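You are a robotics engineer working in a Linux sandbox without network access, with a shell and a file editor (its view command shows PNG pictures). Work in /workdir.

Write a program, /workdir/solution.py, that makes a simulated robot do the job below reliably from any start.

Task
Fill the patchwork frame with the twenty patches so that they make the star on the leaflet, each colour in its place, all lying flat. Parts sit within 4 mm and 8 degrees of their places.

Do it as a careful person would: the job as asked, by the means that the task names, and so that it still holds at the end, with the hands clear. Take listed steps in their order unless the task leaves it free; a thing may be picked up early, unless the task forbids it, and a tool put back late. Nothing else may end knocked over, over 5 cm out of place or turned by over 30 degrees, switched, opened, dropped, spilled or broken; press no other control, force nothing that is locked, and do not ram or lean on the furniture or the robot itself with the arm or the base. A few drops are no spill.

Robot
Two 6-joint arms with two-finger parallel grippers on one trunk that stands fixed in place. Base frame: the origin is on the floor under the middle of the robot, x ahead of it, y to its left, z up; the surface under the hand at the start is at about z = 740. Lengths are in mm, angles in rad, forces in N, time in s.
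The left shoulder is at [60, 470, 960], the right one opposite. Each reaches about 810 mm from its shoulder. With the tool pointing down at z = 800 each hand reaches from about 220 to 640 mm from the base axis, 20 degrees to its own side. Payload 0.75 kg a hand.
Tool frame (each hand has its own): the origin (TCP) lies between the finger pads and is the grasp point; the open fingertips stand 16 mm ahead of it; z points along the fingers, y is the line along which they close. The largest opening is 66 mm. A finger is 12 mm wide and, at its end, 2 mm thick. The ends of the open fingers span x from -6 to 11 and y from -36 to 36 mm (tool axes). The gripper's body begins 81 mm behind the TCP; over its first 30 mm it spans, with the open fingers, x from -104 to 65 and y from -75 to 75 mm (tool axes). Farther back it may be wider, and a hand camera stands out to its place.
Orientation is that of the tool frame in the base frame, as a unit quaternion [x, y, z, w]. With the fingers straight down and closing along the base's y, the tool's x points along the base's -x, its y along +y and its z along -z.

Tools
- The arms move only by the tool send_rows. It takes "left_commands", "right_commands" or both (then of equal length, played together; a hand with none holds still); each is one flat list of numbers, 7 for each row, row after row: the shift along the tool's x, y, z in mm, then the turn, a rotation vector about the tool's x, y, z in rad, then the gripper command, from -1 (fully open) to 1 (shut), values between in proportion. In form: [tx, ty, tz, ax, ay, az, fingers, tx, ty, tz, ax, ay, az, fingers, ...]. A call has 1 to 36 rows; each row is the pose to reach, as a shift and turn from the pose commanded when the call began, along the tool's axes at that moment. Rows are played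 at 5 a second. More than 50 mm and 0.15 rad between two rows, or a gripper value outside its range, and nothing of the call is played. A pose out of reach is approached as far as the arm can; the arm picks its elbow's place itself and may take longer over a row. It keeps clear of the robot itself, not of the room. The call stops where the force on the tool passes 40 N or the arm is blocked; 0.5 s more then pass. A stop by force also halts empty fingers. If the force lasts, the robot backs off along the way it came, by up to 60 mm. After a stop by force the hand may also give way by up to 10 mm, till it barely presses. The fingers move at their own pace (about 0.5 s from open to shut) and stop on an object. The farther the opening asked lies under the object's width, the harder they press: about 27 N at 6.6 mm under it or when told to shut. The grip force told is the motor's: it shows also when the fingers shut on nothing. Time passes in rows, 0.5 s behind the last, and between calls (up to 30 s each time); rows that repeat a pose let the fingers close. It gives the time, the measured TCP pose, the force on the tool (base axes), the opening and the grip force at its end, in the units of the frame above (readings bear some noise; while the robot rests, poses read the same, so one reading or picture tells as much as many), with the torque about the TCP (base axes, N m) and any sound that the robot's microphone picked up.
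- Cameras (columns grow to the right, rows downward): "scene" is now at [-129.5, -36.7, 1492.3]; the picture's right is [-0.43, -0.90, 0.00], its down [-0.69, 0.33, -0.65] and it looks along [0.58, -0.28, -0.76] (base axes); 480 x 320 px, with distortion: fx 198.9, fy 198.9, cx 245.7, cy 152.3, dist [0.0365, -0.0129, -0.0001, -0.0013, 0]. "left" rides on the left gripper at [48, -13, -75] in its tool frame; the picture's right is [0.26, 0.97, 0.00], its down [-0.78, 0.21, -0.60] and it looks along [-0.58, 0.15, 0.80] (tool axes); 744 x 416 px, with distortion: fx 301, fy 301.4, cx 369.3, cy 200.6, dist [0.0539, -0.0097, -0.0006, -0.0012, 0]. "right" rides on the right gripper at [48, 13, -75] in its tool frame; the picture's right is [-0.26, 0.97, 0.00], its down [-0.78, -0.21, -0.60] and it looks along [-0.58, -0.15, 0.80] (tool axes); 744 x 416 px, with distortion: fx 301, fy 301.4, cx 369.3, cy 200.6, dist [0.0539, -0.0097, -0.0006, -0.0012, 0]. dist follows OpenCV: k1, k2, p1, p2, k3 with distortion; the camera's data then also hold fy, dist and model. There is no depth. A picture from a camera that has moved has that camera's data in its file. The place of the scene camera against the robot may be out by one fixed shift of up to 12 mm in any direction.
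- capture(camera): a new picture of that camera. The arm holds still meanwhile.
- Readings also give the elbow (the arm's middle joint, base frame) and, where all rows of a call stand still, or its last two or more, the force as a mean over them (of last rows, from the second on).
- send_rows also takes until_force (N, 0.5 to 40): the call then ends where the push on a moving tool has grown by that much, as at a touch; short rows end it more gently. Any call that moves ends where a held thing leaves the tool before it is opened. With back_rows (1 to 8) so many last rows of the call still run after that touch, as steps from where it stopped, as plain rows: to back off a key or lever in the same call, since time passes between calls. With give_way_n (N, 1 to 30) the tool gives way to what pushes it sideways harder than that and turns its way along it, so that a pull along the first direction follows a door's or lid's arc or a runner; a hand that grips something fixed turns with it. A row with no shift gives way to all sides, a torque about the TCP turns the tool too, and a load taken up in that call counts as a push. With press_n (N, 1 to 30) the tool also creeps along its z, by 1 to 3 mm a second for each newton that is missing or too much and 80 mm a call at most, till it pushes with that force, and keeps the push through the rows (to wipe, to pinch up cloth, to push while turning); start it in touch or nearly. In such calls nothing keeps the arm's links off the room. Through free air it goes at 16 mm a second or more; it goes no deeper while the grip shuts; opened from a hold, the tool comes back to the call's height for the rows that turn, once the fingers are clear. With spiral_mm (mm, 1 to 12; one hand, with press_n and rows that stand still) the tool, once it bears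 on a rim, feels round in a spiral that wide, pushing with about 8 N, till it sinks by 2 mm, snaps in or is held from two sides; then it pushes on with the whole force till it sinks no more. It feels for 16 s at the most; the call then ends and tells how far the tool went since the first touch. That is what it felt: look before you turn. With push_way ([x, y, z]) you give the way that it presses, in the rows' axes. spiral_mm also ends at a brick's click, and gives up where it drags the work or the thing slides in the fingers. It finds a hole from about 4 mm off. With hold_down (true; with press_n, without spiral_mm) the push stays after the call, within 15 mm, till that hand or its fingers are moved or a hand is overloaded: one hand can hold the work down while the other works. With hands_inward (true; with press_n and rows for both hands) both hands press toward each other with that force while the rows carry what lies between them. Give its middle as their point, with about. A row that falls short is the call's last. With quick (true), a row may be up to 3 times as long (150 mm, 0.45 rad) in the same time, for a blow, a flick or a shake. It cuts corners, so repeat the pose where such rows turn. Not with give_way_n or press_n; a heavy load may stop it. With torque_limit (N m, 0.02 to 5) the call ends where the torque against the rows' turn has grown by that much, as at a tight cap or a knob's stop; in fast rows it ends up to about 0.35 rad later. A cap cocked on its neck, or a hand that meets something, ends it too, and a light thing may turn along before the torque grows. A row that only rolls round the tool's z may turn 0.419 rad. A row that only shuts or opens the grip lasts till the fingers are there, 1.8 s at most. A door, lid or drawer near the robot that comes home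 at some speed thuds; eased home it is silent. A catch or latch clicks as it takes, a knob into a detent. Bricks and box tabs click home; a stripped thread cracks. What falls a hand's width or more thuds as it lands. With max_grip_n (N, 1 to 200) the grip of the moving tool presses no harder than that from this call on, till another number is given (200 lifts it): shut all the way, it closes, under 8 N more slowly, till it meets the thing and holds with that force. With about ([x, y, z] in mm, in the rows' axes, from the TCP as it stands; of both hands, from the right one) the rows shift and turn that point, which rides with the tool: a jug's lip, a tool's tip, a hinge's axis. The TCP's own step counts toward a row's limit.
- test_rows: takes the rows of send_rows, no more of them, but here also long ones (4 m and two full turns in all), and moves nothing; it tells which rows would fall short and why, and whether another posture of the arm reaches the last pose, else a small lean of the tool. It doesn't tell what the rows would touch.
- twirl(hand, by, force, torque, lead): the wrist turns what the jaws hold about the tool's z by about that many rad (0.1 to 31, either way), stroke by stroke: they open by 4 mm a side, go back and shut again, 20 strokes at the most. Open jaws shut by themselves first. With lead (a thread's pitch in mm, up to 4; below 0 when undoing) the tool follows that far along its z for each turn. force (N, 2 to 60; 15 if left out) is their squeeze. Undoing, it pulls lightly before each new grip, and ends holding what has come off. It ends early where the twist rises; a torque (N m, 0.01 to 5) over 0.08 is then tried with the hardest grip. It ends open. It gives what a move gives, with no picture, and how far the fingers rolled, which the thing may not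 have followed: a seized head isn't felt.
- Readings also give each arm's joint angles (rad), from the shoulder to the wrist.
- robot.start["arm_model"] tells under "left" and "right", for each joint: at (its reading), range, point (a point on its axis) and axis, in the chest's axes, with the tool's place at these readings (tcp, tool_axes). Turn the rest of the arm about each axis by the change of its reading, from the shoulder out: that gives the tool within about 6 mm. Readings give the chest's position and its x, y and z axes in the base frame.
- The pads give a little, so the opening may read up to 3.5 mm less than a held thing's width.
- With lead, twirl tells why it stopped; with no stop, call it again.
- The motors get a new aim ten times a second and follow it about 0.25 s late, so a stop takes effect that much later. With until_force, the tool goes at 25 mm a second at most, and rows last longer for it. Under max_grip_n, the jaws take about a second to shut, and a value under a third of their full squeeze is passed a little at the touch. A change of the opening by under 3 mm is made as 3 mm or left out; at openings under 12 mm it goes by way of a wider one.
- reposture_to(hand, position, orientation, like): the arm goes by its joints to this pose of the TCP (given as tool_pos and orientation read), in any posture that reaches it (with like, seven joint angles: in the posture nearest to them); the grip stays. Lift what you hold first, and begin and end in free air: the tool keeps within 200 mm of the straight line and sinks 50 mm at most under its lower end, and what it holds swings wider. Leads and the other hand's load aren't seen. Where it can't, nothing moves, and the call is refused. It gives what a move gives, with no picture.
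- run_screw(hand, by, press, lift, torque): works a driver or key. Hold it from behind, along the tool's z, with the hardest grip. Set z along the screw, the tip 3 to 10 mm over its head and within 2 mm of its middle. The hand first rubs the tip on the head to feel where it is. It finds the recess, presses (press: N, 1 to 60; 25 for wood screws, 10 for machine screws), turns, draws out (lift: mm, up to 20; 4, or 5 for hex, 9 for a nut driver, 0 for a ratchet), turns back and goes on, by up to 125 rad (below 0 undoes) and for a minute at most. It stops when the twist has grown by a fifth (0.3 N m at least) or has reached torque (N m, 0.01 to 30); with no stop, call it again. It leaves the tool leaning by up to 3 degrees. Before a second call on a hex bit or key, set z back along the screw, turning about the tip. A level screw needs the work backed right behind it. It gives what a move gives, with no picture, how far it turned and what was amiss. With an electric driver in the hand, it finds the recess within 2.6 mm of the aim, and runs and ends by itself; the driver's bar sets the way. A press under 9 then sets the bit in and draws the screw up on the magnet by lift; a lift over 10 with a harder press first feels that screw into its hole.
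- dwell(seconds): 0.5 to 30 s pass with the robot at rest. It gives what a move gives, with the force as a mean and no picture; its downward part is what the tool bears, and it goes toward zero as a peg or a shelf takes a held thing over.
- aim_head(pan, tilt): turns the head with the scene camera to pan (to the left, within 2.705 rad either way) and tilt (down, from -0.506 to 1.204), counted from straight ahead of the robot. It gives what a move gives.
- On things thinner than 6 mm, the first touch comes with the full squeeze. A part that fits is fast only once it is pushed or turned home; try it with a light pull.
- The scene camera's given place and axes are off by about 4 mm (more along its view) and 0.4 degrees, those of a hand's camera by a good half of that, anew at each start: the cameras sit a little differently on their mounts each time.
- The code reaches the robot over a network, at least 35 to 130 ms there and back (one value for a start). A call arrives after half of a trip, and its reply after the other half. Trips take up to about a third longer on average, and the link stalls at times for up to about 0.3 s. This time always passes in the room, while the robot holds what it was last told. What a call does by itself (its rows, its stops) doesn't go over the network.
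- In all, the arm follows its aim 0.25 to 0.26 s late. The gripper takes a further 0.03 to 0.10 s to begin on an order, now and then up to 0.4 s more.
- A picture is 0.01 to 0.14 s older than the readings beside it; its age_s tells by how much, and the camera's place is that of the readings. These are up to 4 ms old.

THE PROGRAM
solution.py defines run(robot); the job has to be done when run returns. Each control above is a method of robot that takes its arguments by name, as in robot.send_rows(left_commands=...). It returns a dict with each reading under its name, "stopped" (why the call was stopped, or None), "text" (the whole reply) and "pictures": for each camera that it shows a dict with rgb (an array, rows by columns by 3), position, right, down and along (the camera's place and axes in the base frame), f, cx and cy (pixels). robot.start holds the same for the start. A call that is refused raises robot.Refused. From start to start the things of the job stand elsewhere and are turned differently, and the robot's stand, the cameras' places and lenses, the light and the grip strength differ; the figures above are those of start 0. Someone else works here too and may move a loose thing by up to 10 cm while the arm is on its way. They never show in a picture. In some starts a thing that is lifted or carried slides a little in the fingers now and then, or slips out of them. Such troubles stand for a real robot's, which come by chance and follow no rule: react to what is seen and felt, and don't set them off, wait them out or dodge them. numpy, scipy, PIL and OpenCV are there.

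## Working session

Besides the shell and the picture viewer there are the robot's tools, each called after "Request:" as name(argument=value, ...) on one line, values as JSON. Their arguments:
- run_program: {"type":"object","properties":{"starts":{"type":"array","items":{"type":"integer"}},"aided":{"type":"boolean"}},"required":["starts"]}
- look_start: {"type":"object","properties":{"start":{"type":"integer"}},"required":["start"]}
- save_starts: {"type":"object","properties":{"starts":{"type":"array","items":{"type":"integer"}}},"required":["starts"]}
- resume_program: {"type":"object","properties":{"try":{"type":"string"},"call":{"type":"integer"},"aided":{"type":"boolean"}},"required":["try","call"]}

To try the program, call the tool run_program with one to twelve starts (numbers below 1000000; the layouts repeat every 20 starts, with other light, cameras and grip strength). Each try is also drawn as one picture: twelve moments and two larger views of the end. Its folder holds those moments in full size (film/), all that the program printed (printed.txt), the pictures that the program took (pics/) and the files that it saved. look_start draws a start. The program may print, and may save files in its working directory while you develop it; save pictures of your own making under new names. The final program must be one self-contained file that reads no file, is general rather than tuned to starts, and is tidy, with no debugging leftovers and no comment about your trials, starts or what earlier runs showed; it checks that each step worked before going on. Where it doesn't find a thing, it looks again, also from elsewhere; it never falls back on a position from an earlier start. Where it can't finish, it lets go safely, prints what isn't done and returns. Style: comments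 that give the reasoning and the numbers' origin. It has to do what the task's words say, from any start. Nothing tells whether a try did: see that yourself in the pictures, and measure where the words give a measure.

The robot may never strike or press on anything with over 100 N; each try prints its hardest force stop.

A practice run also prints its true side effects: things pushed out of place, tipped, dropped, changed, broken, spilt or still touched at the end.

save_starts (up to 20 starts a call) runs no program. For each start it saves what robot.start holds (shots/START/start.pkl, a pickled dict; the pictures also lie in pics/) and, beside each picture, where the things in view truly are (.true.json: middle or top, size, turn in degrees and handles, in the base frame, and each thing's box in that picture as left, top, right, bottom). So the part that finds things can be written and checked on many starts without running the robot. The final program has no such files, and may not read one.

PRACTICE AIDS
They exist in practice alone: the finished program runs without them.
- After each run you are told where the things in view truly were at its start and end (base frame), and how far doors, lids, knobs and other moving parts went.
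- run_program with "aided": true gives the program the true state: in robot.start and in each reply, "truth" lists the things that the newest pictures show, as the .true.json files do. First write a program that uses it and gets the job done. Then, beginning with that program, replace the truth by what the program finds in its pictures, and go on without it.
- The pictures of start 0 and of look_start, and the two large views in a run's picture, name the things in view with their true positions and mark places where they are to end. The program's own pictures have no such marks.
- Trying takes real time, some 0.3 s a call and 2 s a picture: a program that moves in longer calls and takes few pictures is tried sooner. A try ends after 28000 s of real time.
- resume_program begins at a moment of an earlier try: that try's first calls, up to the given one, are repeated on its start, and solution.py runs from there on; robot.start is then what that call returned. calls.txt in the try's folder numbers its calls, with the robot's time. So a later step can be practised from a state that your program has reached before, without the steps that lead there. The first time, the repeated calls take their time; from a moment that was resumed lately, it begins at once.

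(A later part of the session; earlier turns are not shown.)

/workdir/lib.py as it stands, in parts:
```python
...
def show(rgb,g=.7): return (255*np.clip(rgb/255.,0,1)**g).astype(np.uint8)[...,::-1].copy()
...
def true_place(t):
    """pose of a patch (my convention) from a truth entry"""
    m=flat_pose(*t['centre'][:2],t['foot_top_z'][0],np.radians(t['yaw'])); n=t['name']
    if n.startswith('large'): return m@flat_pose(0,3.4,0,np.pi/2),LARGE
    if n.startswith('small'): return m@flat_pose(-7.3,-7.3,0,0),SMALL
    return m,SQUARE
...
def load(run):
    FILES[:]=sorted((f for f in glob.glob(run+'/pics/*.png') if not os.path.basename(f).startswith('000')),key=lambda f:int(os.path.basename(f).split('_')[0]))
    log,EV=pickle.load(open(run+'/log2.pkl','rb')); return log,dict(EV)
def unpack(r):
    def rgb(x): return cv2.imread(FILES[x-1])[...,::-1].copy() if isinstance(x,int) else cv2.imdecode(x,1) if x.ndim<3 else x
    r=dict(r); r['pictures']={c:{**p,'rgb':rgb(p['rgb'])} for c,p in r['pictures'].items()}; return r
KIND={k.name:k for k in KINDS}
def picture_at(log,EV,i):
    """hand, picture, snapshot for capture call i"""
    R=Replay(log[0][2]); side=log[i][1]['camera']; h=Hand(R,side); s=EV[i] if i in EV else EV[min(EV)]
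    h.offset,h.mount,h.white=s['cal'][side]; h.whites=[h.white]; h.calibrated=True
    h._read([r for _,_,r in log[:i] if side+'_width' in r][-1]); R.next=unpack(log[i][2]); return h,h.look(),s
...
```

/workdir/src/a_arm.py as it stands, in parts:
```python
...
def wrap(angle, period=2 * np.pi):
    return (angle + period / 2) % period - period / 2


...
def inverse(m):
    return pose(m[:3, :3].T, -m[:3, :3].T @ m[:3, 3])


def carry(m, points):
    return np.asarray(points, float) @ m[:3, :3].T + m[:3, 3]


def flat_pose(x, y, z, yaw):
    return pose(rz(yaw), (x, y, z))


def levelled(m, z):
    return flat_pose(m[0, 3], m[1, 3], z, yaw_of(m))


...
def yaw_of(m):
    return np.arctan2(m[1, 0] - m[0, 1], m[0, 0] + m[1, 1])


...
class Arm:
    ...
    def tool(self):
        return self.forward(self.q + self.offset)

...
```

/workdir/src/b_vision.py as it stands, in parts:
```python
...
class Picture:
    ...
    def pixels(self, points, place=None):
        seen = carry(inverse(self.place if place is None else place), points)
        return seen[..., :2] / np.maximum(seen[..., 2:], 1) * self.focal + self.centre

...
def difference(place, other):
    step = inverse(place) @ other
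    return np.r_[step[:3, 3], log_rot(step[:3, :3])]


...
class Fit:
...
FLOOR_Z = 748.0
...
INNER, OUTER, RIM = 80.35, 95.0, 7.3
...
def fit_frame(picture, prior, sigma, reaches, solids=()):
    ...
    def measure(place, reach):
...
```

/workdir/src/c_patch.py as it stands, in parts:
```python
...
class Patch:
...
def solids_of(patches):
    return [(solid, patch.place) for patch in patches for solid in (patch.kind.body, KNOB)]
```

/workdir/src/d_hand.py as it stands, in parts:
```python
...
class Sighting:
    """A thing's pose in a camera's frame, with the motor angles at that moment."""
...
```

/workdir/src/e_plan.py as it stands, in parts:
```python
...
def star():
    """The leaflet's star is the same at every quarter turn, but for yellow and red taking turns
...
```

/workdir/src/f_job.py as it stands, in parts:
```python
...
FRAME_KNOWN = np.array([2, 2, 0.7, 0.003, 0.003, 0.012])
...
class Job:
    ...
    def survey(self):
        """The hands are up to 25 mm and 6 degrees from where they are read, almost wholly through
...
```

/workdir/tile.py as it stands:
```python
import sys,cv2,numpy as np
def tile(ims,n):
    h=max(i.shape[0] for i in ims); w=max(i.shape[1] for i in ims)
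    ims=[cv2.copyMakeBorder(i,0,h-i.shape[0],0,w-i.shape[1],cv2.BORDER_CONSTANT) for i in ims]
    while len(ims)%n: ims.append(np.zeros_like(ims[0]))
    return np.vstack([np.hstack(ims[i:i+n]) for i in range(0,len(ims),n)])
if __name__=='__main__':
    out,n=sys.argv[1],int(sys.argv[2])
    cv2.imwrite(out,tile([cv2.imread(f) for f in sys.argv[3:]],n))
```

```bash
cd /workdir && cat src/c_patch.py
```

```text
# ----------------------------------------------------------------------------
# The patches
# ----------------------------------------------------------------------------

# Measured in the hand cameras' pictures (mm). A patch is a padded plate, half a millimetre smaller
# all round than its cell, with a barrel-shaped knob on the centre of its inscribed circle. Its
# origin is under the knob. Its face is FACE high; the rounded edge looks like a sharp one at THICK.
THICK, FACE, TALL = 10.2, 12.0, 21.0
KNOB = Solid([(radius * np.cos(angle), radius * np.sin(angle), z) for angle in np.arange(16) * np.pi / 8
              for radius, z in ((5.4, THICK), (6.5, 17.7), (5.3, TALL))])
TIP = 1 + np.sqrt(2)     # from the inscribed circle's touching point to a 45 degree corner, in radii
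SQUARE = 19.4 * np.array([(1, 1), (-1, 1), (-1, -1), (1, -1)])
SMALL = 11.1 * np.array([(-1, -1), (TIP, -1), (-1, TIP)])
LARGE = 15.9 * np.array([(1, -TIP), (1, TIP), (1 - TIP, 0)])
# The middles of the pink spots that are printed on each cream patch.
SPOTS = np.array([(x, y, FACE) for x, y in ((-15.2, 4.9), (-14.3, -1.5), (-4.4, -9.0), (2.2, 21.6), (3.3, -16.1),
                                            (9.6, -3.9), (10.2, -19.2), (10.7, 27.6), (11.4, 13.6))])
# The same for the clearest of the white dots on the pink and the blue ones.
DOTS = np.array([(x, y, FACE) for x, y in ((-9.0, 2.6), (-8.5, 12.2), (-5.0, -9.5), (-3.2, 15.8), (1.5, 11.0),
                                           (2.9, -7.6), (7.8, -8.1), (13.2, -5.0), (17.0, -8.6))])
TOP_EDGE, FOOT_EDGE, KNOB_EDGE = 0, 1, 2


class Kind:
    """Patches of one colour. `tint` is their redness and blueness, `spread` how far its hue
    may stray (rad). Cream has next to no tint and is told by its spots."""

    def __init__(self, name, shape, tint=None, spread=None, spots=None):
        self.name, self.shape, self.tint, self.spread, self.spots = name, shape, tint, spread, spots
        self.body = Solid([(x, y, z) for x, y in shape for z in (0, THICK)])
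        self.period = np.pi / 2 if shape is SQUARE else 2 * np.pi

    def corners(self, place):
        return self.shape @ place[..., :2, :2].swapaxes(-1, -2) + place[..., None, :2, 3]

    def strength(self, redness, blueness):
        """How much of the tint there is, 1 being all of it."""
        return (redness * self.tint[0] + blueness * self.tint[1]) / np.dot(self.tint, self.tint)

    def likeness(self, picture):
        if self not in picture.likeness:
            picture.likeness[self] = self._likeness(picture)
        return picture.likeness[self]

    def _likeness(self, picture):
        if self.tint is None:
            return picture.pale() * ramp(picture.blueness - picture.redness, -0.02, -0.1)
        hue = wrap(np.arctan2(picture.blueness, picture.redness) - np.arctan2(self.tint[1], self.tint[0]))
        return (ramp(self.strength(picture.redness, picture.blueness), 0.25, 0.55)
                * ramp(np.abs(hue), self.spread, 0.6 * self.spread))


# Red's hue lies 0.33 rad from pink's and wood's 0.45 from yellow's; green and blue have no rival.
GREEN = Kind("green", SQUARE, (-0.52, -0.39), 0.6)
CREAM = Kind("cream", LARGE, spots=SPOTS)
PINK = Kind("pink", SMALL, (0.46, 0.22), 0.3, DOTS)
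BLUE = Kind("blue", SMALL, (-0.27, 0.46), 0.7, DOTS)
YELLOW = Kind("yellow", SQUARE, (0.16, -1.15), 0.33)
RED = Kind("red", SQUARE, (1.1, 0.08), 0.3)
KINDS = (GREEN, CREAM, PINK, BLUE, YELLOW, RED)


def spottiness(image, per_mm):
    """High on spots of 3 to 4 mm that stand out from their surroundings."""
    return cv2.GaussianBlur(image, (0, 0), 1.0 * per_mm) - cv2.GaussianBlur(image, (0, 0), 2.2 * per_mm)


def find_spots(picture, kind, place, reach, solids):
    """The printed spots as pairs of edge points, one across and one down. They look alike, so
    the whole pattern is slid to where it fits best before each is sought on its own."""
    points = carry(place, kind.spots)
    per_mm = picture.focal[0] / np.linalg.norm(place[:3, 3] - picture.place[:3, 3])
    around = points[:, None] + 1.5 * np.array([(1, 0, 0), (-1, 0, 0), (0, 1, 0), (0, -1, 0)])
    looked = ((sample(picture.clear, picture.pixels(around)) > 0.99).all(axis=1)
              & in_sight(picture, around.reshape(-1, 3), solids).reshape(-1, 4).all(axis=1))
    spotty = spottiness(picture.redness if kind is CREAM else picture.whiteness, per_mm)
    square = ground_grid((-1, 1.01), (-1, 1.01), 0.05, 0).reshape(-1, 3)[:, :2]
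    liking = 1 - 0.1 * (square ** 2).sum(axis=1)
    at = picture.pixels(points)[:, None]
    at += reach * square[(looked @ sample(spotty, at + reach * square) * liking).argmax()]
    # Each has a window of its own, too small to hold the next one as well.
    windows = at + 0.4 * pdist(kind.spots).min() * per_mm * square
    response = sample(spotty, windows)
    best = response.argmax(axis=1)
    good = looked & (response.max(axis=1) > 0.02) & (np.abs(square[best]).max(axis=1) < 0.99)
    found = windows[np.arange(len(points)), best]
    return (np.repeat(kind.spots[good], 2, axis=0), np.repeat(found[good], 2, axis=0),
            np.tile(np.eye(2), (good.sum(), 1)), np.full(2 * good.sum(), 3.0), 2 * 3.0 * looked.sum())


def find_outline(picture, kind, layers, place, reach, solids):
    """Edge points of a patch's outline, and of its knob's outline against the patch."""
    segments = [(a + 0.08 * (b - a), b + 0.08 * (a - b), out, TOP_EDGE if a[2] else FOOT_EDGE)
                for a, b, out in kind.body.outline(picture, place) if a[2] == b[2]]
    if kind is not CREAM:
        # The patch's colour lies outside the knob's outline.
        segments += [(a, b, -out, KNOB_EDGE) for a, b, out in KNOB.outline(picture, place)]
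    edges, eye = Edges(segments, 2.0), picture.place[:3, 3]
    at, normal, offsets, strips = edges.profiles(picture, place, reach)
    profiles = sample(layers, strips).mean(axis=2)
    response, sharp = step_response(profiles[..., :3], profiles[..., 3])
    if kind is not CREAM:
        # Shadows beside a patch have no tint, so its edge is where the tint ends. The sides darken
        # towards their foot, which takes the logarithm to tell.
        top, foot = ((edges.kind == edge)[:, None] for edge in (TOP_EDGE, FOOT_EDGE))
        colours = np.where(foot[..., None], np.log(profiles[..., :3] + 0.02), profiles[..., :3])
        tint = kind.strength(colours[..., 0] - colours[..., 1], colours[..., 2] - colours[..., 1])
        sharp = np.where(top | foot, -gaussian_filter1d(tint, 2, axis=1, order=1), sharp)
        response = np.where(foot, ramp(sharp, 0.01, 0.08), response * (sharp > 0))
    usable = picture.usable(strips)
    offset, strength = strongest(response * usable, sharp, offsets, reach)
    inward = carry(place, edges.points - 2 * edges.outward / np.linalg.norm(edges.outward, axis=1)[:, None])
    looked = usable[:, len(offsets) // 2] & in_sight(picture, carry(place, edges.points), solids) & np.where(
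        edges.kind == KNOB_EDGE, kind.body.blocks(place, eye, 2 * inward - eye),
        in_sight(picture, inward, [(KNOB, place)]))
    if kind is CREAM:
        # It has the colour of the frame's floor, so an edge that doesn't show tells nothing;
        # and where it lies on something, its foot is lost in the shade.
        looked &= (strength > 0.4) & ((edges.kind == TOP_EDGE) | (place[2, 3] > FLOOR_Z + 25))
    good = looked & (strength > 0.25)
    weight = np.array([1.0, 0.3, 0.5])[edges.kind] * (1 if kind.spots is None else 0.4)
    return edges.points[good], (at + offset[:, None] * normal)[good], normal[good], weight[good], weight[looked].sum()


def fit_patch(picture, kind, prior, sigma, reaches, solids=()):
    layers = np.dstack([picture.colour, kind.likeness(picture)])

    def measure(place, reach):
        outline = find_outline(picture, kind, layers, place, reach, solids)
        if kind.spots is None:
            return outline
        spots = find_spots(picture, kind, place, reach, [(KNOB, place), *solids])
        return *map(np.concatenate, zip(outline[:-1], spots[:-1])), outline[-1] + spots[-1]

    return fit_edges(picture, prior, sigma, measure, reaches)


def track_patch(picture, kind, prior, sigma, solids):
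    """The best fit near a pose. A fit finds its way from about 3 mm off, so unless the first
    one is clearly right, others start from all round, as far out as `sigma` suggests."""
    best = fit_patch(picture, kind, prior, sigma, (8, 5, 3), solids)
    if 0 < best.share < 0.8 or sigma[0] > 2 and best.share < 0.8:
        for angle in np.arange(6) * np.pi / 3:
            start = prior @ flat_pose(*min(1.5 * sigma[0], 5) * np.array([np.cos(angle), np.sin(angle)]), 0, 0)
            fit = fit_patch(picture, kind, start, sigma, (10, 6, 4, 3), solids)
            best = max(best, fit, key=lambda fit: fit.share ** 2 * fit.hits)
    return best


def search_patches(picture, kind, middle, radius):
    """Rough poses of all that looks like a patch of this kind within a square of the table.
    Wherever its colour gathers, its expected look is tried at every turn, in a view from above."""
    step, half = 1.25, 48.0
    top = TRAY_Z + THICK
    grid = ground_grid(middle[0] + np.array([-1, 1]) * (radius + 80), middle[1] + np.array([-1, 1]) * (radius + 80),
                       step, top)
    pixels, eye = picture.pixels(grid), picture.place[:3, 3]
    clear = sample(picture.clear, pixels)
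    if kind.tint is None:
        spotty = spottiness(sample(picture.redness, pixels), 1 / step)
        like = ramp(spotty, 0.008, 0.04) * cv2.erode(sample(picture.pale(), pixels) * clear, disc(1))
        support = like
    else:
        like = cv2.morphologyEx(sample(kind.likeness(picture), pixels) * clear, cv2.MORPH_CLOSE, disc(2))
        support = like - 0.25 * clear
    gathered = cv2.GaussianBlur(like, (0, 0), (11 if kind.tint is None else 8) / step)
    seeds = ((gathered == cv2.dilate(gathered, disc(8))) & (gathered > (0.015 if kind.tint is None else 0.2))
             & (np.abs(grid[..., :2] - middle).max(axis=-1) < radius)
             & (np.linalg.norm(grid - eye, axis=-1) < min(330, (eye[2] - top) / 0.55)))
    size, span, places = int(2 * half / step), int((half + 24) / step), []
    for i, j in np.argwhere(seeds):
        window = np.s_[i - span:i + span, j - span:j + span]

        def drawn(corners):
            shadow = eye + (corners - eye) * (top - eye[2]) / (corners[:, 2:] - eye[2])
            image = np.zeros((size, size), np.float32)
            fill_hull(image, (shadow - grid[i, j] + half)[:, 1::-1] / step, 1)
            return image

        best = (-np.inf, None)
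        for yaw in np.arange(0, kind.period, np.radians(5 if kind.tint is None else 10)):
            place = flat_pose(*grid[i, j, :2], TRAY_Z, yaw)
            body, knob = drawn(carry(place, kind.body.corners)), drawn(carry(place, KNOB.corners))
            if kind.tint is None:
                wanted = sum(drawn(spot + KNOB.corners * [0.25, 0.25, 0]) for spot in carry(place, SPOTS)) * (1 - knob)
                unwanted = body * (1 - wanted) * (1 - knob)
            else:
                wanted = body * (1 - knob)
                unwanted = np.maximum(cv2.dilate(body, disc(4)) - body, knob)
            score = cv2.matchTemplate(support[window], wanted / wanted.sum(), cv2.TM_CCORR)
            score -= cv2.matchTemplate(like[window], unwanted / unwanted.sum(), cv2.TM_CCORR)
            at = np.unravel_index(score.argmax(), score.shape)
            if score[at] > best[0]:
                best = score[at], flat_pose(*grid[window][at][:2] + half, TRAY_Z, yaw)
        # Patches score 0.3 to 0.7, cloth and the leaflet's print mostly under 0.2.
        if best[0] > 0.2:
            places.append(best[1])
    return places


def is_sure(kind, fit, held=False):
    """Enough of the patch agrees with the fit: 4 spots or 40 mm of its outline, or half of
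    that where the fingers cover it."""
    share, hits = (0.7, 8) if kind is CREAM else (0.6, 20)
    return fit.share > share and fit.hits >= hits / (1 + held)


class Patch:
    def __init__(self, kind, place):
        self.kind, self.place = kind, place

    def distance(self, place):
        return np.linalg.norm(self.place[:2, 3] - place[:2, 3])


def solids_of(patches):
    return [(solid, patch.place) for patch in patches for solid in (patch.kind.body, KNOB)]
```

```bash
cd /workdir && export OMP_NUM_THREADS=1 OPENBLAS_NUM_THREADS=1 && ls runs/017_start5 && python3 -c "
from lib import *
log,EV=load('runs/017_start5')
t=[r['truth'] for n,k,r in log if r.get('truth')]
print(len(t)); print(len(t[-1])); print(t[-1][0]); print(t[-1][1])
print([ (x['name'],x['centre']) for x in t[-1]])
"; cat t24.py | head -60
```

```text
calls.txt
dev.txt
drives.pkl
film
film.png
log2.pkl
pics
printed.txt
solution.py
1184
16
{'name': 'patchwork frame', 'centre': [417.0, -55.0, 748.0], 'size': [190.0, 190.0, 16.0], 'yaw': -90.0, 'tilt': 0, 'foot_top_z': [740.0, 756.0]}
{'name': 'square patch', 'centre': [358.0, -115.0, 759.0], 'size': [39.0, 39.0, 21.0], 'yaw': -1.0, 'tilt': 0, 'foot_top_z': [748.0, 769.0]}
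[('patchwork frame', [417.0, -55.0, 748.0]), ('square patch', [358.0, -115.0, 759.0]), ('large triangle patch', [356.0, -55.0, 759.0]), ('small triangle patch', [475.0, -32.0, 759.0]), ('small triangle patch', [475.0, -75.0, 759.0]), ('square patch', [397.0, -34.0, 759.0]), ('square patch', [476.0, 6.0, 759.0]), ('large triangle patch', [417.0, -116.0, 759.0]), ('small triangle patch', [398.0, 4.0, 759.0]), ('small triangle patch', [396.0, -115.0, 759.0]), ('square patch', [397.0, -77.0, 759.0]), ('square patch', [476.0, -114.0, 759.0]), ('large triangle patch', [477.0, -54.0, 759.0]), ('small triangle patch', [359.0, -76.0, 759.0]), ('small triangle patch', [358.0, -35.0, 759.0]), ('square patch', [437.0, -74.0, 759.0])]
from lib import *
import collections
# repeatability of seated fits over the views of one inspection (+ the picture before it)
def bench(runs=('014_start2','014_start3','014_start4','014_start6','013_start0')):
    B=[]
    for run in runs:
        log,EV=load('runs/'+run); L=open('runs/'+run+'/dev.txt').read().split('\n')
        spans=list(zip([int(l.split()[0]) for l in L if 'INSPECT' in l],[int(l.split()[0]) for l in L if ' inspect ' in l]))
        for a,b in spans[:2]:
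            views=[]; idx=[i for i in sorted(EV) if a<=i<=b]; ref=EV[idx[-1]]
            for i in idx:
                h,p,s=picture_at(log,EV,i)
                P=[Patch(KIND[n],pl) for n,pl in ref['patches']]
                fr=fit_frame(p,levelled(ref['frame'],FLOOR_Z),FRAME_KNOWN,(8,5,3),solids_of(P)).place
                for q in P: q.place=levelled(fr@inverse(ref['frame'])@q.place,fr[2,3])
                views.append((p,fr,P))
            B.append((run,a,views))
    return B
def evaluate(B,kinds=KINDS,verbose=False):
    res=collections.defaultdict(list); rng=np.random.default_rng(0); n=collections.Counter(); sh=collections.defaultdict(list)
    for run,a,views in B:
        M=collections.defaultdict(list)
        for p,fr,P in views:
            p.likeness={}
            for k,q in enumerate(P):
                d=np.linalg.norm((q.place-p.place)[:3,3])
                if q.kind not in kinds or d>240 or sample(p.clear,p.pixels(q.place[:3,3]+[0,0,12])[None,None])[0,0]<.99: continue
                sol=solids_of([o for o in P if o is not q and o.distance(q.place)<75])+rim_solids(fr)
                f=track_patch(p,q.kind,q.place@flat_pose(*rng.normal(0,.8,2),0,rng.normal(0,.015)),2*SEATED,sol); n[q.kind.name]+=1
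                if is_sure(q.kind,f): r=inverse(fr)@f.place; M[k].append((*r[:2,3],yaw_of(r)-yaw_of(inverse(fr)@q.place))); sh[q.kind.name].append(f.share)
        for k,m in M.items():
            m=np.array(m); m[:,2]=np.degrees(wrap(m[:,2]))
            for i in range(len(m)):
                for j in range(i): res[P[k].kind.name].append((np.linalg.norm(m[i,:2]-m[j,:2]),abs(m[i,2]-m[j,2])))
    for k,v in res.items():
        v=np.array(v); print('  %-6s sure %d/%d share %.2f pairs %d  diff med %.2f p90 %.2f max %.2f  yaw p90 %.1f max %.1f'%(k,len(sh[k]),n[k],np.median(sh[k]),len(v),np.median(v[:,0]),np.percentile(v[:,0],90),v[:,0].max(),np.percentile(v[:,1],90),v[:,1].max()))
if __name__=='__main__':
    B=bench(); print('now'); evaluate(B)
    PINK.spots=BLUE.spots=None; print('no dots'); evaluate(B,(PINK,BLUE)); PINK.spots=BLUE.spots=DOTS
    src=open('src/c_patch.py').read(); fo=src[src.index('def find_outline'):src.index('def fit_patch')]
    import lib
    for name,f in (('slope',fo.replace('response * (sharp > 0)','response * ramp(sharp / np.maximum(tint.max(axis=1, keepdims=True), 0.1), 0.01, 0.035)')),):
      for w in ('(0.4 if kind is CREAM else 1)','(1 if kind.spots is None else 0.4)'):
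        exec(f.replace('(0.4 if kind is CREAM else 1)',w),lib.__dict__); print(name,w); evaluate(B,(PINK,BLUE) if 'spots' in w else KINDS)
```

```bash
cd /workdir && export OMP_NUM_THREADS=1 OPENBLAS_NUM_THREADS=1 && cat > fin.py <<'E'
from lib import *
def devs(t):
    f=[x for x in t if 'frame' in x['name']][0]; F=flat_pose(*f['centre'][:2],748,wrap(np.radians(f['yaw']),np.pi/2)); C=star(); out=[]
    for x in t:
        if 'patch' in x['name'] and 'frame' not in x['name']:
            m,shape=true_place(x); r=inverse(F)@m
            c=min((c for c in C if c.kind.shape is shape),key=lambda c:np.linalg.norm((c.place-r)[:2,3]))
            out.append((c.kind.name,(r-c.place)[:2,3],np.degrees(wrap(yaw_of(r)-yaw_of(c.place),c.kind.period)),x['foot_top_z'][0],x['tilt']))
    return out
if __name__=='__main__':
  for run in sys.argv[1:]:
    log,EV=load(run); t=[r['truth'] for n,k,r in log if r.get('truth') and len(r['truth'])>12][-1]; d=devs(t)
    n=np.array([np.linalg.norm(x[1]) for x in d]); print(run,len(d),'max %.1f mean %.1f yaw %.0f'%(n.max(),n.mean(),max(abs(x[2]) for x in d)),'mean shift',np.mean([x[1] for x in d],axis=0),d[n.argmax()][:2],set(x[3:] for x in d))
E
python3 fin.py runs/017_* runs/015_start{1,7,8,9,10,11,12,13,15,16}
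```

```text
runs/017_start0 15 max 2.4 mean 1.5 yaw 3 mean shift [0.6  0.19] ('red', array([ 2.29, -0.79])) {(748.0, 0)}
runs/017_start14 15 max 3.0 mean 1.5 yaw 1 mean shift [ 0.27 -0.2 ] ('pink', array([ 2.94, -0.5 ])) {(748.0, 0)}
runs/017_start17 15 max 2.8 mean 1.6 yaw 1 mean shift [ 0.51 -0.11] ('red', array([ 1.72, -2.23])) {(748.0, 0)}
runs/017_start18 15 max 2.7 mean 1.5 yaw 1 mean shift [-0.52  0.44] ('blue', array([-2.44, -1.24])) {(748.0, 0)}
runs/017_start19 15 max 2.6 mean 1.3 yaw 1 mean shift [-0.46 -0.57] ('cream', array([-1.06, -2.4 ])) {(748.0, 0)}
runs/017_start2 15 max 2.8 mean 1.5 yaw 1 mean shift [ 0.86 -0.47] ('blue', array([ 2.02, -1.98])) {(748.0, 0)}
runs/017_start3 15 max 2.1 mean 1.5 yaw 1 mean shift [ 0.16 -0.35] ('pink', array([ 0.52, -2.  ])) {(748.0, 0)}
runs/017_start4 15 max 3.6 mean 1.6 yaw 1 mean shift [-0.32 -0.97] ('pink', array([-1.33, -3.37])) {(748.0, 0)}
runs/017_start5 15 max 2.3 mean 1.3 yaw 1 mean shift [-0.08  0.21] ('blue', array([-1.02,  2.02])) {(748.0, 0)}
runs/017_start6 15 max 2.3 mean 1.4 yaw 1 mean shift [-0.48 -0.  ] ('pink', array([-2.15,  0.89])) {(748.0, 0)}
runs/015_start1 15 max 2.6 mean 1.4 yaw 2 mean shift [0.6  0.69] ('blue', array([1.82, 1.91])) {(748.0, 0)}
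runs/015_start7 15 max 2.5 mean 1.3 yaw 2 mean shift [0.13 0.08] ('pink', array([1.52, 1.96])) {(748.0, 0)}
runs/015_start8 15 max 3.0 mean 1.4 yaw 1 mean shift [-0.05  0.9 ] ('red', array([-1.4 ,  2.63])) {(748.0, 0)}
runs/015_start9 15 max 2.4 mean 1.4 yaw 2 mean shift [0.27 0.31] ('blue', array([2.24, 0.9 ])) {(748.0, 0)}
runs/015_start10 15 max 2.8 mean 1.5 yaw 1 mean shift [ 0.4  -0.09] ('pink', array([2.02, 1.98])) {(748.0, 0)}
runs/015_start11 15 max 2.8 mean 1.7 yaw 2 mean shift [-0.88  0.74] ('blue', array([-1.54,  2.36])) {(748.0, 0)}
runs/015_start12 15 max 2.2 mean 1.5 yaw 1 mean shift [-0.45 -0.53] ('pink', array([-2.02, -0.98])) {(748.0, 0)}
runs/015_start13 15 max 1.9 mean 1.0 yaw 1 mean shift [0.31 0.16] ('blue', array([1.6 , 1.08])) {(748.0, 0)}
runs/015_start15 15 max 2.7 mean 1.4 yaw 2 mean shift [ 0.27 -0.43] ('pink', array([1.45, 2.26])) {(748.0, 0)}
runs/015_start16 15 max 3.3 mean 1.6 yaw 1 mean shift [-0.83 -0.82] ('pink', array([-2.1 , -2.59])) {(748.0, 0)}
```

```bash
cd /workdir && export OMP_NUM_THREADS=1 OPENBLAS_NUM_THREADS=1 && cat > t30.py <<'E'
from lib import *
import lib
def frame_view(log,EV,i,zoom=2):
    h,p,s=picture_at(log,EV,i)
    P=[Patch(KIND[n],pl if k!=s['held'] else h.tool@s['in_hand']) for k,(n,pl) in enumerate(s['patches'])]
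    P=[q for k,q in enumerate(P) if np.abs((inverse(s['frame'])@q.place)[:2,3]).max()<INNER or k==s['held']]
    rec={}; fe=lib.fit_edges
    def spy(picture,prior,sigma,measure,reaches):
        def m(place,reach):
            r=measure(place,reach); rec['r']=r; return r
        return fe(picture,prior,sigma,m,reaches)
    lib.fit_edges=spy
    f=lib.fit_frame(p,levelled(s['frame'],FLOOR_Z),FRAME_KNOWN,(8,5,3),solids_of(P)); lib.fit_edges=fe
    im=cv2.resize(show(p.colour*230),None,fx=zoom,fy=zoom,interpolation=cv2.INTER_CUBIC)
    pts,found,normal,w,_=rec['r']; at=p.pixels(carry(f.place,pts))
    for a,b in zip(at,found):
        cv2.circle(im,tuple(((a+.5)*zoom).astype(int).tolist()),1,(0,255,0),-1); cv2.circle(im,tuple(((b+.5)*zoom).astype(int).tolist()),1,(255,0,0),-1)
    print(i,f.share,f.hits,difference(levelled(s['frame'],FLOOR_Z),f.place),np.sqrt(np.diag(f.covariance))[:3])
    return im
if __name__=='__main__':
    log,EV=load(sys.argv[1]); ims=[frame_view(log,EV,int(i)) for i in sys.argv[2:]]
    cv2.imwrite('v/a.png',np.vstack(ims))
E
python3 t30.py runs/017_start5 655 662
```

```text
655 0.8064516129032258 66 [-0.07  0.1  -1.88 -0.   -0.    0.  ] [0.17 0.23 0.22]
662 0.7096774193548387 22 [ 0.   -2.55 -0.25 -0.   -0.    0.  ] [2.   0.59 0.68]
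```

View /workdir/v/a.png

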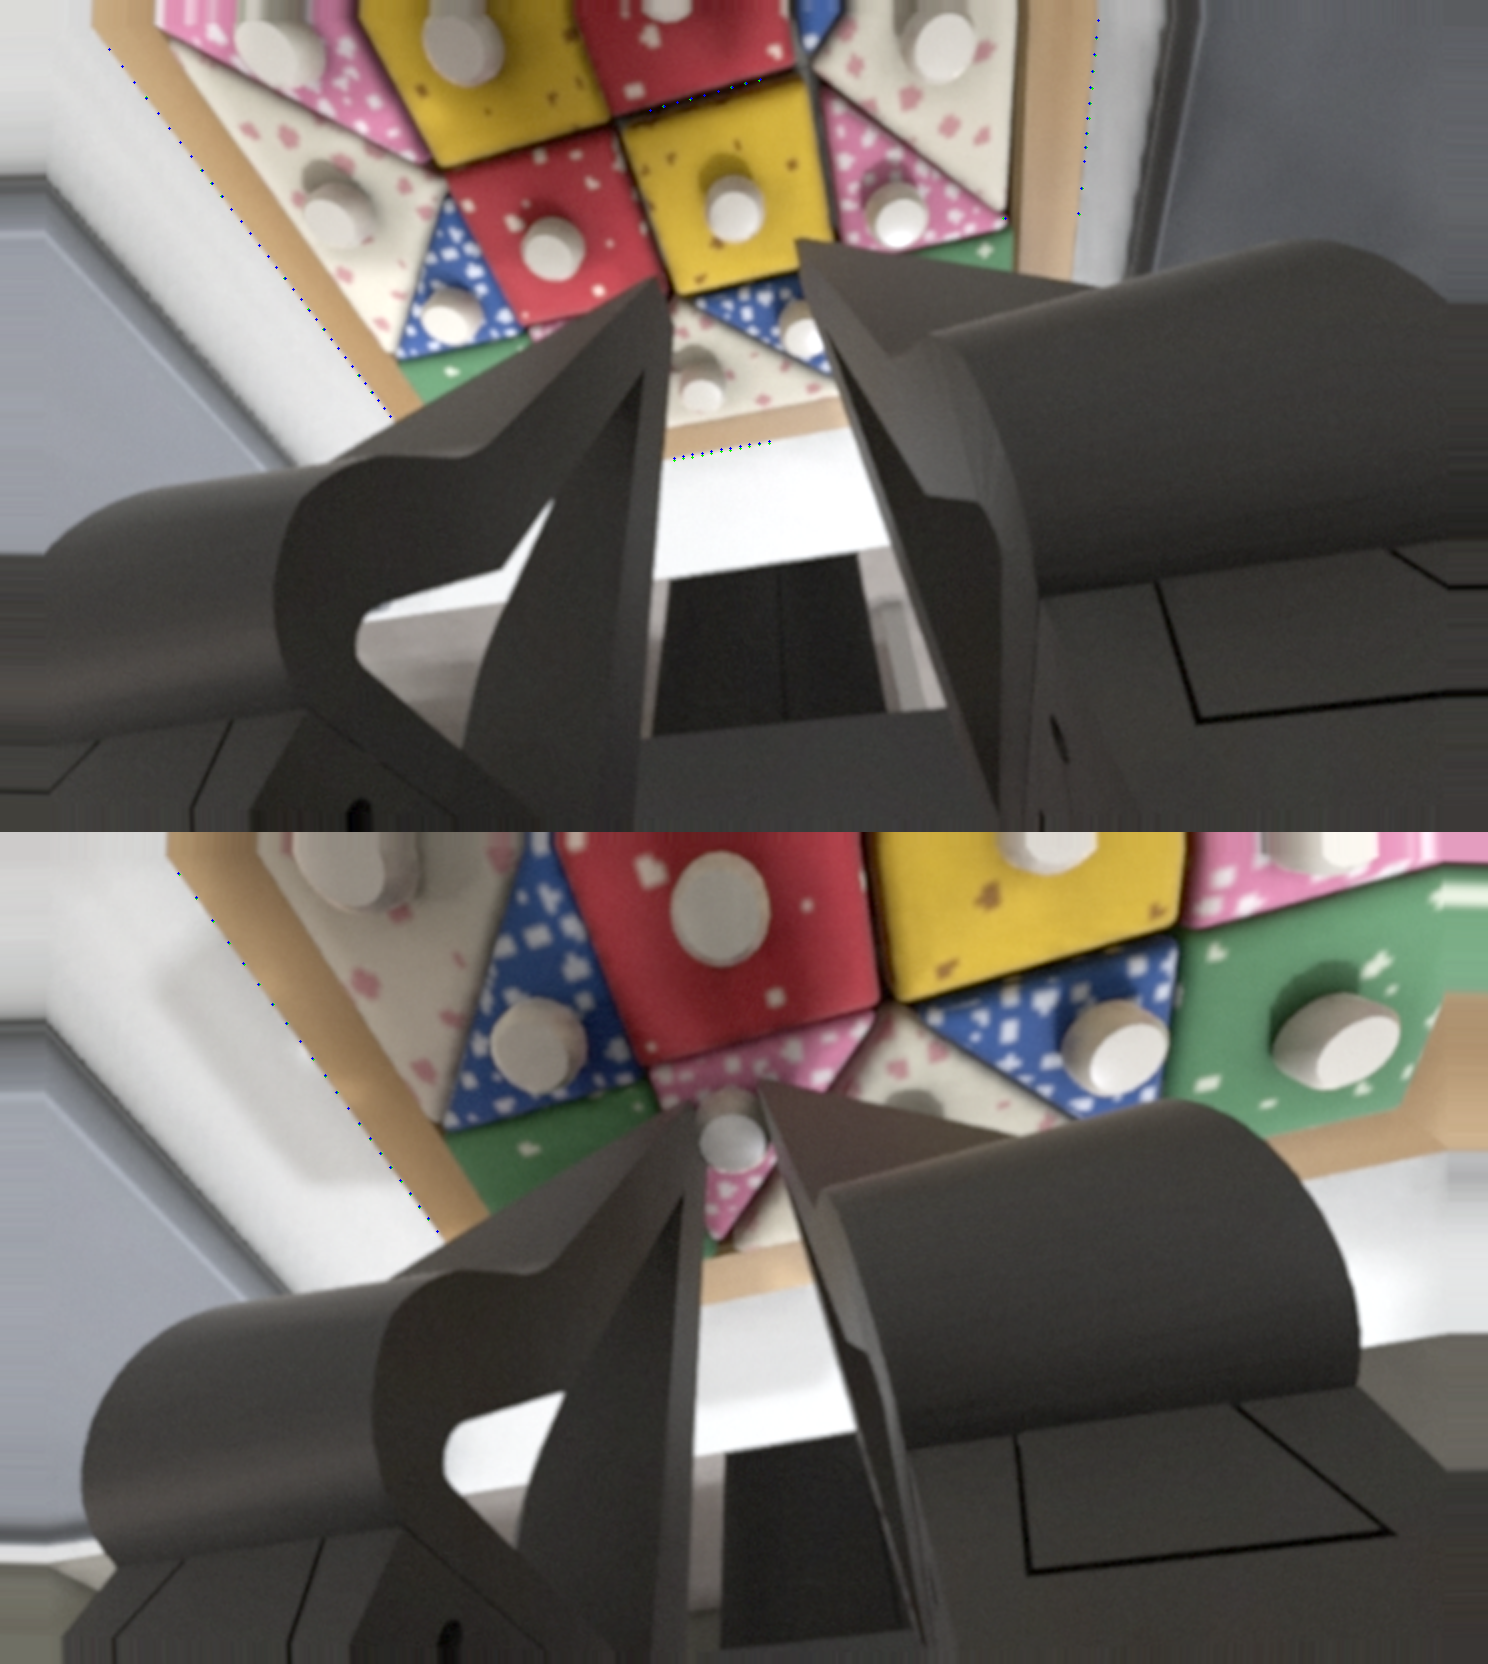

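```bash
cd /workdir && export OMP_NUM_THREADS=1 OPENBLAS_NUM_THREADS=1 && cat > t31.py <<'E'
from lib import *
run=sys.argv[1]; a,b=int(sys.argv[2]),int(sys.argv[3])
log,EV=load(run); idx=sorted(EV)
for i,n in zip(idx,idx[1:]):
    if not a<=i<=b: continue
    t=log[i][2].get('truth'); f=[x for x in t if 'frame' in x['name']]
    if not f: continue
    F=EV[n]['frame']; 
    if not np.allclose(F,EV[i]['frame']): print(i,log[i][1]['camera'],'held' if EV[i]['held'] is not None else '    ','est',F[:3,3],'%.1f'%np.degrees(yaw_of(F)),'true',f[0]['centre'][:2],f[0]['yaw'],'diff',F[:2,3]-f[0]['centre'][:2])
E
python3 t31.py runs/017_start5 80 720
```

```text
89 left held est [427.18 -55.32 747.02] 0.4 true [419.0, -53.0] -89.0 diff [ 8.18 -2.32]
99 left      est [426.85 -53.89 746.78] 0.4 true [418.0, -52.0] -89.0 diff [ 8.85 -1.89]
111 right held est [426.75 -53.29 745.8 ] 0.1 true [418.0, -52.0] -89.0 diff [ 8.75 -1.29]
120 right      est [426.48 -53.31 746.09] 0.1 true [418.0, -52.0] -89.0 diff [ 8.48 -1.31]
133 left held est [426.83 -54.18 746.07] 0.3 true [418.0, -52.0] -89.0 diff [ 8.83 -2.18]
141 left      est [426.81 -54.15 745.67] 0.3 true [418.0, -52.0] -89.0 diff [ 8.81 -2.15]
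169 right held est [426.72 -53.2  746.26] 0.1 true [418.0, -52.0] -89.0 diff [ 8.72 -1.2 ]
181 right      est [427.64 -53.2  746.34] 0.3 true [419.0, -52.0] -89.0 diff [ 8.64 -1.2 ]
194 right held est [427.39 -54.08 747.02] 0.3 true [419.0, -52.0] -89.0 diff [ 8.39 -2.08]
205 right      est [427.28 -53.47 746.19] 0.4 true [419.0, -52.0] -89.0 diff [ 8.28 -1.47]
216 right held est [427.52 -53.28 746.8 ] 0.3 true [419.0, -52.0] -89.0 diff [ 8.52 -1.28]
224 right      est [427.58 -53.03 746.83] 0.4 true [419.0, -52.0] -89.0 diff [ 8.58 -1.03]
236 left held est [427.34 -53.99 746.1 ] 0.6 true [419.0, -52.0] -89.0 diff [ 8.34 -1.99]
248 left      est [427.29 -54.1  745.83] 0.6 true [419.0, -51.0] -89.0 diff [ 8.29 -3.1 ]
260 left held est [427.41 -53.68 745.87] 0.4 true [419.0, -51.0] -89.0 diff [ 8.41 -2.68]
270 left      est [427.45 -54.02 745.91] 0.5 true [419.0, -51.0] -89.0 diff [ 8.45 -3.02]
283 right held est [426.88 -53.06 746.83] 0.3 true [419.0, -51.0] -89.0 diff [ 7.88 -2.06]
289 right      est [427.48 -52.82 746.33] 0.4 true [419.0, -51.0] -89.0 diff [ 8.48 -1.82]
300 right held est [427.26 -53.13 745.72] 0.3 true [419.0, -51.0] -89.0 diff [ 8.26 -2.13]
313 right      est [426.98 -53.07 745.69] 0.4 true [419.0, -51.0] -89.0 diff [ 7.98 -2.07]
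324 right held est [427.1  -53.27 746.04] 0.4 true [419.0, -51.0] -89.0 diff [ 8.1  -2.27]
331 right      est [427.37 -52.96 746.07] 0.5 true [419.0, -51.0] -89.0 diff [ 8.37 -1.96]
343 left held est [428.62 -53.08 746.19] 0.6 true [419.0, -51.0] -89.0 diff [ 9.62 -2.08]
353 left      est [428.38 -53.37 746.01] 0.4 true [419.0, -51.0] -89.0 diff [ 9.38 -2.37]
365 right held est [427.45 -52.61 746.31] 0.6 true [419.0, -51.0] -89.0 diff [ 8.45 -1.61]
373 right      est [427.39 -52.33 745.94] 0.6 true [419.0, -51.0] -89.0 diff [ 8.39 -1.33]
384 left held est [427.28 -53.84 746.47] 0.5 true [419.0, -51.0] -89.0 diff [ 8.28 -2.84]
392 left      est [427.27 -53.84 746.46] 0.6 true [419.0, -51.0] -89.0 diff [ 8.27 -2.84]
403 right held est [427.63 -53.14 746.23] 0.2 true [419.0, -51.0] -89.0 diff [ 8.63 -2.14]
409 right      est [427.37 -53.06 746.2 ] 0.4 true [419.0, -51.0] -89.0 diff [ 8.37 -2.06]
438 right held est [427.43 -53.2  746.63] 0.2 true [419.0, -51.0] -89.0 diff [ 8.43 -2.2 ]
450 right      est [427.32 -53.4  746.77] 0.2 true [419.0, -51.0] -89.0 diff [ 8.32 -2.4 ]
461 right held est [427.92 -52.82 746.1 ] 0.6 true [419.0, -51.0] -89.0 diff [ 8.92 -1.82]
467 right      est [427.63 -52.9  746.11] 0.6 true [419.0, -51.0] -89.0 diff [ 8.63 -1.9 ]
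480 right held est [427.55 -52.96 747.1 ] 0.4 true [419.0, -51.0] -89.0 diff [ 8.55 -1.96]
492 right      est [427.1  -52.53 747.27] 1.1 true [419.0, -51.0] -89.0 diff [ 8.1  -1.53]
503 left held est [427.75 -53.51 746.66] 0.8 true [419.0, -51.0] -89.0 diff [ 8.75 -2.51]
515 left      est [427.43 -53.51 746.68] 0.7 true [419.0, -51.0] -89.0 diff [ 8.43 -2.51]
528 left held est [429.47 -51.87 747.99] 0.9 true [419.0, -51.0] -89.0 diff [10.47 -0.87]
536 left      est [429.57 -51.87 748.23] 0.9 true [419.0, -51.0] -89.0 diff [10.57 -0.87]
562 right held est [427.83 -54.37 746.83] 0.7 true [419.0, -51.0] -89.0 diff [ 8.83 -3.37]
567 right      est [427.87 -54.65 746.89] 0.3 true [419.0, -51.0] -89.0 diff [ 8.87 -3.65]
581 right      est [426.48 -52.87 747.94] -0.1 true [418.0, -52.0] -89.0 diff [ 8.48 -0.87]
589 right held est [427.09 -54.5  746.62] 0.3 true [418.0, -52.0] -89.0 diff [ 9.09 -2.5 ]
593 right      est [427.13 -55.09 746.61] 0.3 true [418.0, -52.0] -89.0 diff [ 9.13 -3.09]
599 right held est [429.41 -56.16 747.54] 0.3 true [418.0, -52.0] -89.0 diff [11.41 -4.16]
608 right      est [429.52 -55.88 748.09] 0.2 true [418.0, -52.0] -89.0 diff [11.52 -3.88]
627 right      est [428.49 -54.54 747.99] -0.4 true [418.0, -54.0] -90.0 diff [10.49 -0.54]
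641 right      est [426.31 -55.05 747.82] -0.4 true [418.0, -54.0] -90.0 diff [ 8.31 -1.05]
655 right      est [426.24 -54.95 746.12] -0.4 true [418.0, -54.0] -90.0 diff [ 8.24 -0.95]
666 right      est [427.03 -55.7  745.91] -0.8 true [418.0, -54.0] -90.0 diff [ 9.03 -1.7 ]
675 right held est [426.03 -55.23 747.45] -0.7 true [418.0, -54.0] -90.0 diff [ 8.03 -1.23]
681 right      est [426.72 -54.66 747.75] -1.1 true [418.0, -54.0] -90.0 diff [ 8.72 -0.66]
689 right held est [425.96 -53.94 747.83] -0.8 true [418.0, -54.0] -90.0 diff [7.96 0.06]
697 right      est [425.57 -54.21 748.09] -0.3 true [418.0, -54.0] -90.0 diff [ 7.57 -0.21]
699 right      est [426.23 -55.9  747.92] -0.3 true [418.0, -54.0] -90.0 diff [ 8.23 -1.9 ]
701 right      est [427.02 -55.29 746.35] -0.3 true [418.0, -54.0] -90.0 diff [ 9.02 -1.29]
703 right      est [426.65 -56.7  747.91] -0.4 true [418.0, -54.0] -90.0 diff [ 8.65 -2.7 ]
706 right      est [426.47 -55.23 746.49] -0.5 true [418.0, -54.0] -90.0 diff [ 8.47 -1.23]
719 right      est [428.5  -56.57 747.75] -0.4 true [418.0, -54.0] -90.0 diff [10.5  -2.57]
```

```bash
cd /workdir && export OMP_NUM_THREADS=1 OPENBLAS_NUM_THREADS=1 && cat > t32.py <<'E'
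from lib import *
import re
for run in sys.argv[1:]:
    L=open(run+'/dev.txt').read().split('\n'); side=None; Z={'left':[],'right':[]}; T={'left':[],'right':[]}; first=False
    for l in L:
        if '== MOVE' in l: side=l.split()[4]; first=abs(float(re.findall(r'\[(.*?)\]',l)[0].split()[2])-744)<.1
        m=re.search(r'frame (\d\.\d+)/(\d+) d\[(.*)\]',l)
        if m and int(m[2])>70 and side: Z[side].append([float(x) for x in m[3].split()])
        m=re.search(r'refit \w+  True (\d\.\d+)/(\d+) d\[(.*)\]',l)
        if m and first: first=False; T[side].append(float(m[3].split()[2])) if 'cream' not in l else 0
    print(run,*['%s frame z %.2f+-%.2f (n%d) tray z %.2f+-%.2f |'%(s,np.mean(np.array(Z[s])[:,2]),np.std(np.array(Z[s])[:,2]),len(Z[s]),np.mean(T[s]),np.std(T[s])) for s in Z if Z[s]])
E
python3 t32.py runs/017_* runs/015_*
```

```text
runs/017_start0 right frame z -0.87+-0.21 (n44) tray z 0.09+-0.51 |
runs/017_start14 right frame z -0.31+-0.19 (n43) tray z -0.00+-0.51 |
runs/017_start17 left frame z 0.02+-0.27 (n6) tray z -0.09+-0.34 | right frame z -0.38+-0.29 (n41) tray z 0.19+-0.72 |
runs/017_start18 right frame z -0.42+-0.20 (n40) tray z 0.11+-0.62 |
runs/017_start19 left frame z 0.40+-0.19 (n4) tray z -0.24+-0.53 | right frame z -0.07+-0.21 (n38) tray z 0.19+-0.34 |
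runs/017_start2 left frame z 0.70+-0.20 (n2) tray z -0.58+-0.52 | right frame z 0.23+-0.20 (n39) tray z 0.30+-0.27 |
runs/017_start3 left frame z 0.02+-0.30 (n19) tray z -0.41+-0.48 | right frame z -0.59+-0.18 (n24) tray z 0.31+-0.21 |
runs/017_start4 right frame z -0.08+-0.20 (n42) tray z 0.00+-0.42 |
runs/017_start5 left frame z -1.61+-0.63 (n14) tray z -0.16+-0.48 | right frame z -1.41+-0.59 (n48) tray z 0.41+-0.38 |
runs/017_start6 right frame z -0.19+-0.30 (n61) tray z 0.16+-0.29 |
runs/015_start1 left frame z 0.17+-0.26 (n20) tray z -0.11+-0.45 | right frame z 0.13+-0.18 (n22) tray z 0.17+-0.36 |
runs/015_start10 right frame z -0.56+-0.20 (n43) tray z -0.16+-0.71 |
runs/015_start11 left frame z 0.80+-0.30 (n2) tray z 0.08+-0.34 | right frame z 0.43+-0.32 (n40) tray z 0.23+-0.54 |
runs/015_start12 left frame z -0.12+-0.04 (n4) tray z -0.20+-0.38 | right frame z -0.30+-0.23 (n41) tray z 0.21+-0.40 |
runs/015_start13 left frame z 0.24+-0.26 (n21) tray z -0.17+-0.49 | right frame z -0.09+-0.20 (n22) tray z 0.21+-0.20 |
runs/015_start14 right frame z -0.30+-0.25 (n14) tray z -0.55+-0.45 |
runs/015_start15 right frame z -0.14+-0.32 (n39) tray z 0.41+-0.26 |
runs/015_start16 left frame z 0.48+-0.38 (n6) tray z 0.23+-0.29 | right frame z 0.07+-0.19 (n40) tray z 0.11+-0.31 |
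runs/015_start5 left frame z -1.53+-0.45 (n12) tray z -0.14+-0.49 | right frame z -1.85+-0.45 (n26) tray z 0.34+-0.33 |
runs/015_start7 right frame z 0.29+-0.25 (n44) tray z 0.47+-0.42 |
runs/015_start8 left frame z -0.11+-0.23 (n20) tray z -0.00+-0.32 | right frame z -0.23+-0.23 (n31) tray z 0.18+-0.34 |
runs/015_start9 left frame z -0.72+-0.36 (n19) tray z -0.16+-0.39 | right frame z -0.74+-0.15 (n22) tray z 0.19+-0.34 |
```

```bash
cd /workdir && export OMP_NUM_THREADS=1 OPENBLAS_NUM_THREADS=1 && cat > t33.py <<'E'
# replay the survey of runs, store sightings (+ working-posture frame sightings) for calibration experiments
from lib import *
import lib
class Rep:
    def __init__(s,log): s.start=log[0][2]; s.log=log; s.i=0
    def __getattr__(s,n):
        def g(**kw):
            s.i+=1; assert s.log[s.i][0]==n,(s.i,n); r=s.log[s.i][2]
            return unpack(r) if r.get('pictures') else r
        return g
class Done(Exception): pass
def pack(s,hands): return dict(hand=hands.index(s.hand),q=s.q,seen=s.seen,whiten=s.whiten,kind=s.kind and s.kind.name)
cal0=calibrate
for run in sys.argv[1:]:
    log,EV=load(run); job=Job(Rep(log)); calls=[]
    def spy(hands,groups,heights):
        r=cal0(hands,groups,heights); calls.append(([[pack(s,hands) for s in g] for g in groups],heights,r)); return r
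    lib.calibrate=spy; job.survey(); work=[]
    for i in sorted(EV)[1:70]:
        if log[i][0]!='capture' or log[i][1]['camera']=='scene': continue
        h,p,s=picture_at(log,EV,i)
        P=[Patch(KIND[n],pl if k!=s['held'] else h.tool@s['in_hand']) for k,(n,pl) in enumerate(s['patches'])]
        P=[q for k,q in enumerate(P) if np.abs((inverse(s['frame'])@q.place)[:2,3]).max()<INNER or k==s['held']]
        if np.linalg.norm((h.tool-s['frame'])[:2,3])>90: continue
        f=fit_frame(p,s['frame'],np.array([3,3,3,.02,.02,.02]),(8,5,3),solids_of(P))
        if f.hits>70 and f.share>.7:
            t=[x for x in log[i][2]['truth'] if 'frame' in x['name']]
            h.side; sg=Sighting(h,p,f); work.append(dict(hand=['right','left'].index(h.side),q=sg.q,seen=sg.seen,whiten=sg.whiten,true=t[0]['centre'] if t else None,held=s['held'] is not None))
    pickle.dump(dict(start={k:v for k,v in log[0][2].items()},calls=calls[-1],work=work),open('cal_%s.pkl'%run[5:],'wb'))
    print(run,'frame',calls[-1][2][0][:3,3],len(calls[-1][0][0]),'work',len(work),flush=True)
E
time python3 t33.py runs/017_*
```

```text
runs/017_start0 frame [ 534.56 -150.25  746.85] 14 work 26
runs/017_start14 frame [ 447.98 -197.36  747.67] 13 work 25
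runs/017_start17 frame [511.71 -85.62 747.52] 16 work 27
runs/017_start18 frame [ 407.54 -192.17  747.55] 14 work 28
runs/017_start19 frame [422.71 -99.15 748.  ] 16 work 28
runs/017_start2 frame [ 404.79 -154.06  748.2 ] 15 work 30
runs/017_start3 frame [504.84 -29.2  747.59] 16 work 30
runs/017_start4 frame [ 493.19 -144.17  747.84] 14 work 26
runs/017_start5 frame [427.95 -54.49 745.99] 16 work 30
runs/017_start6 frame [ 486.03 -138.51  747.39] 14 work 25
real	5m42.008s
user	5m45.748s
sys	0m3.494s
```

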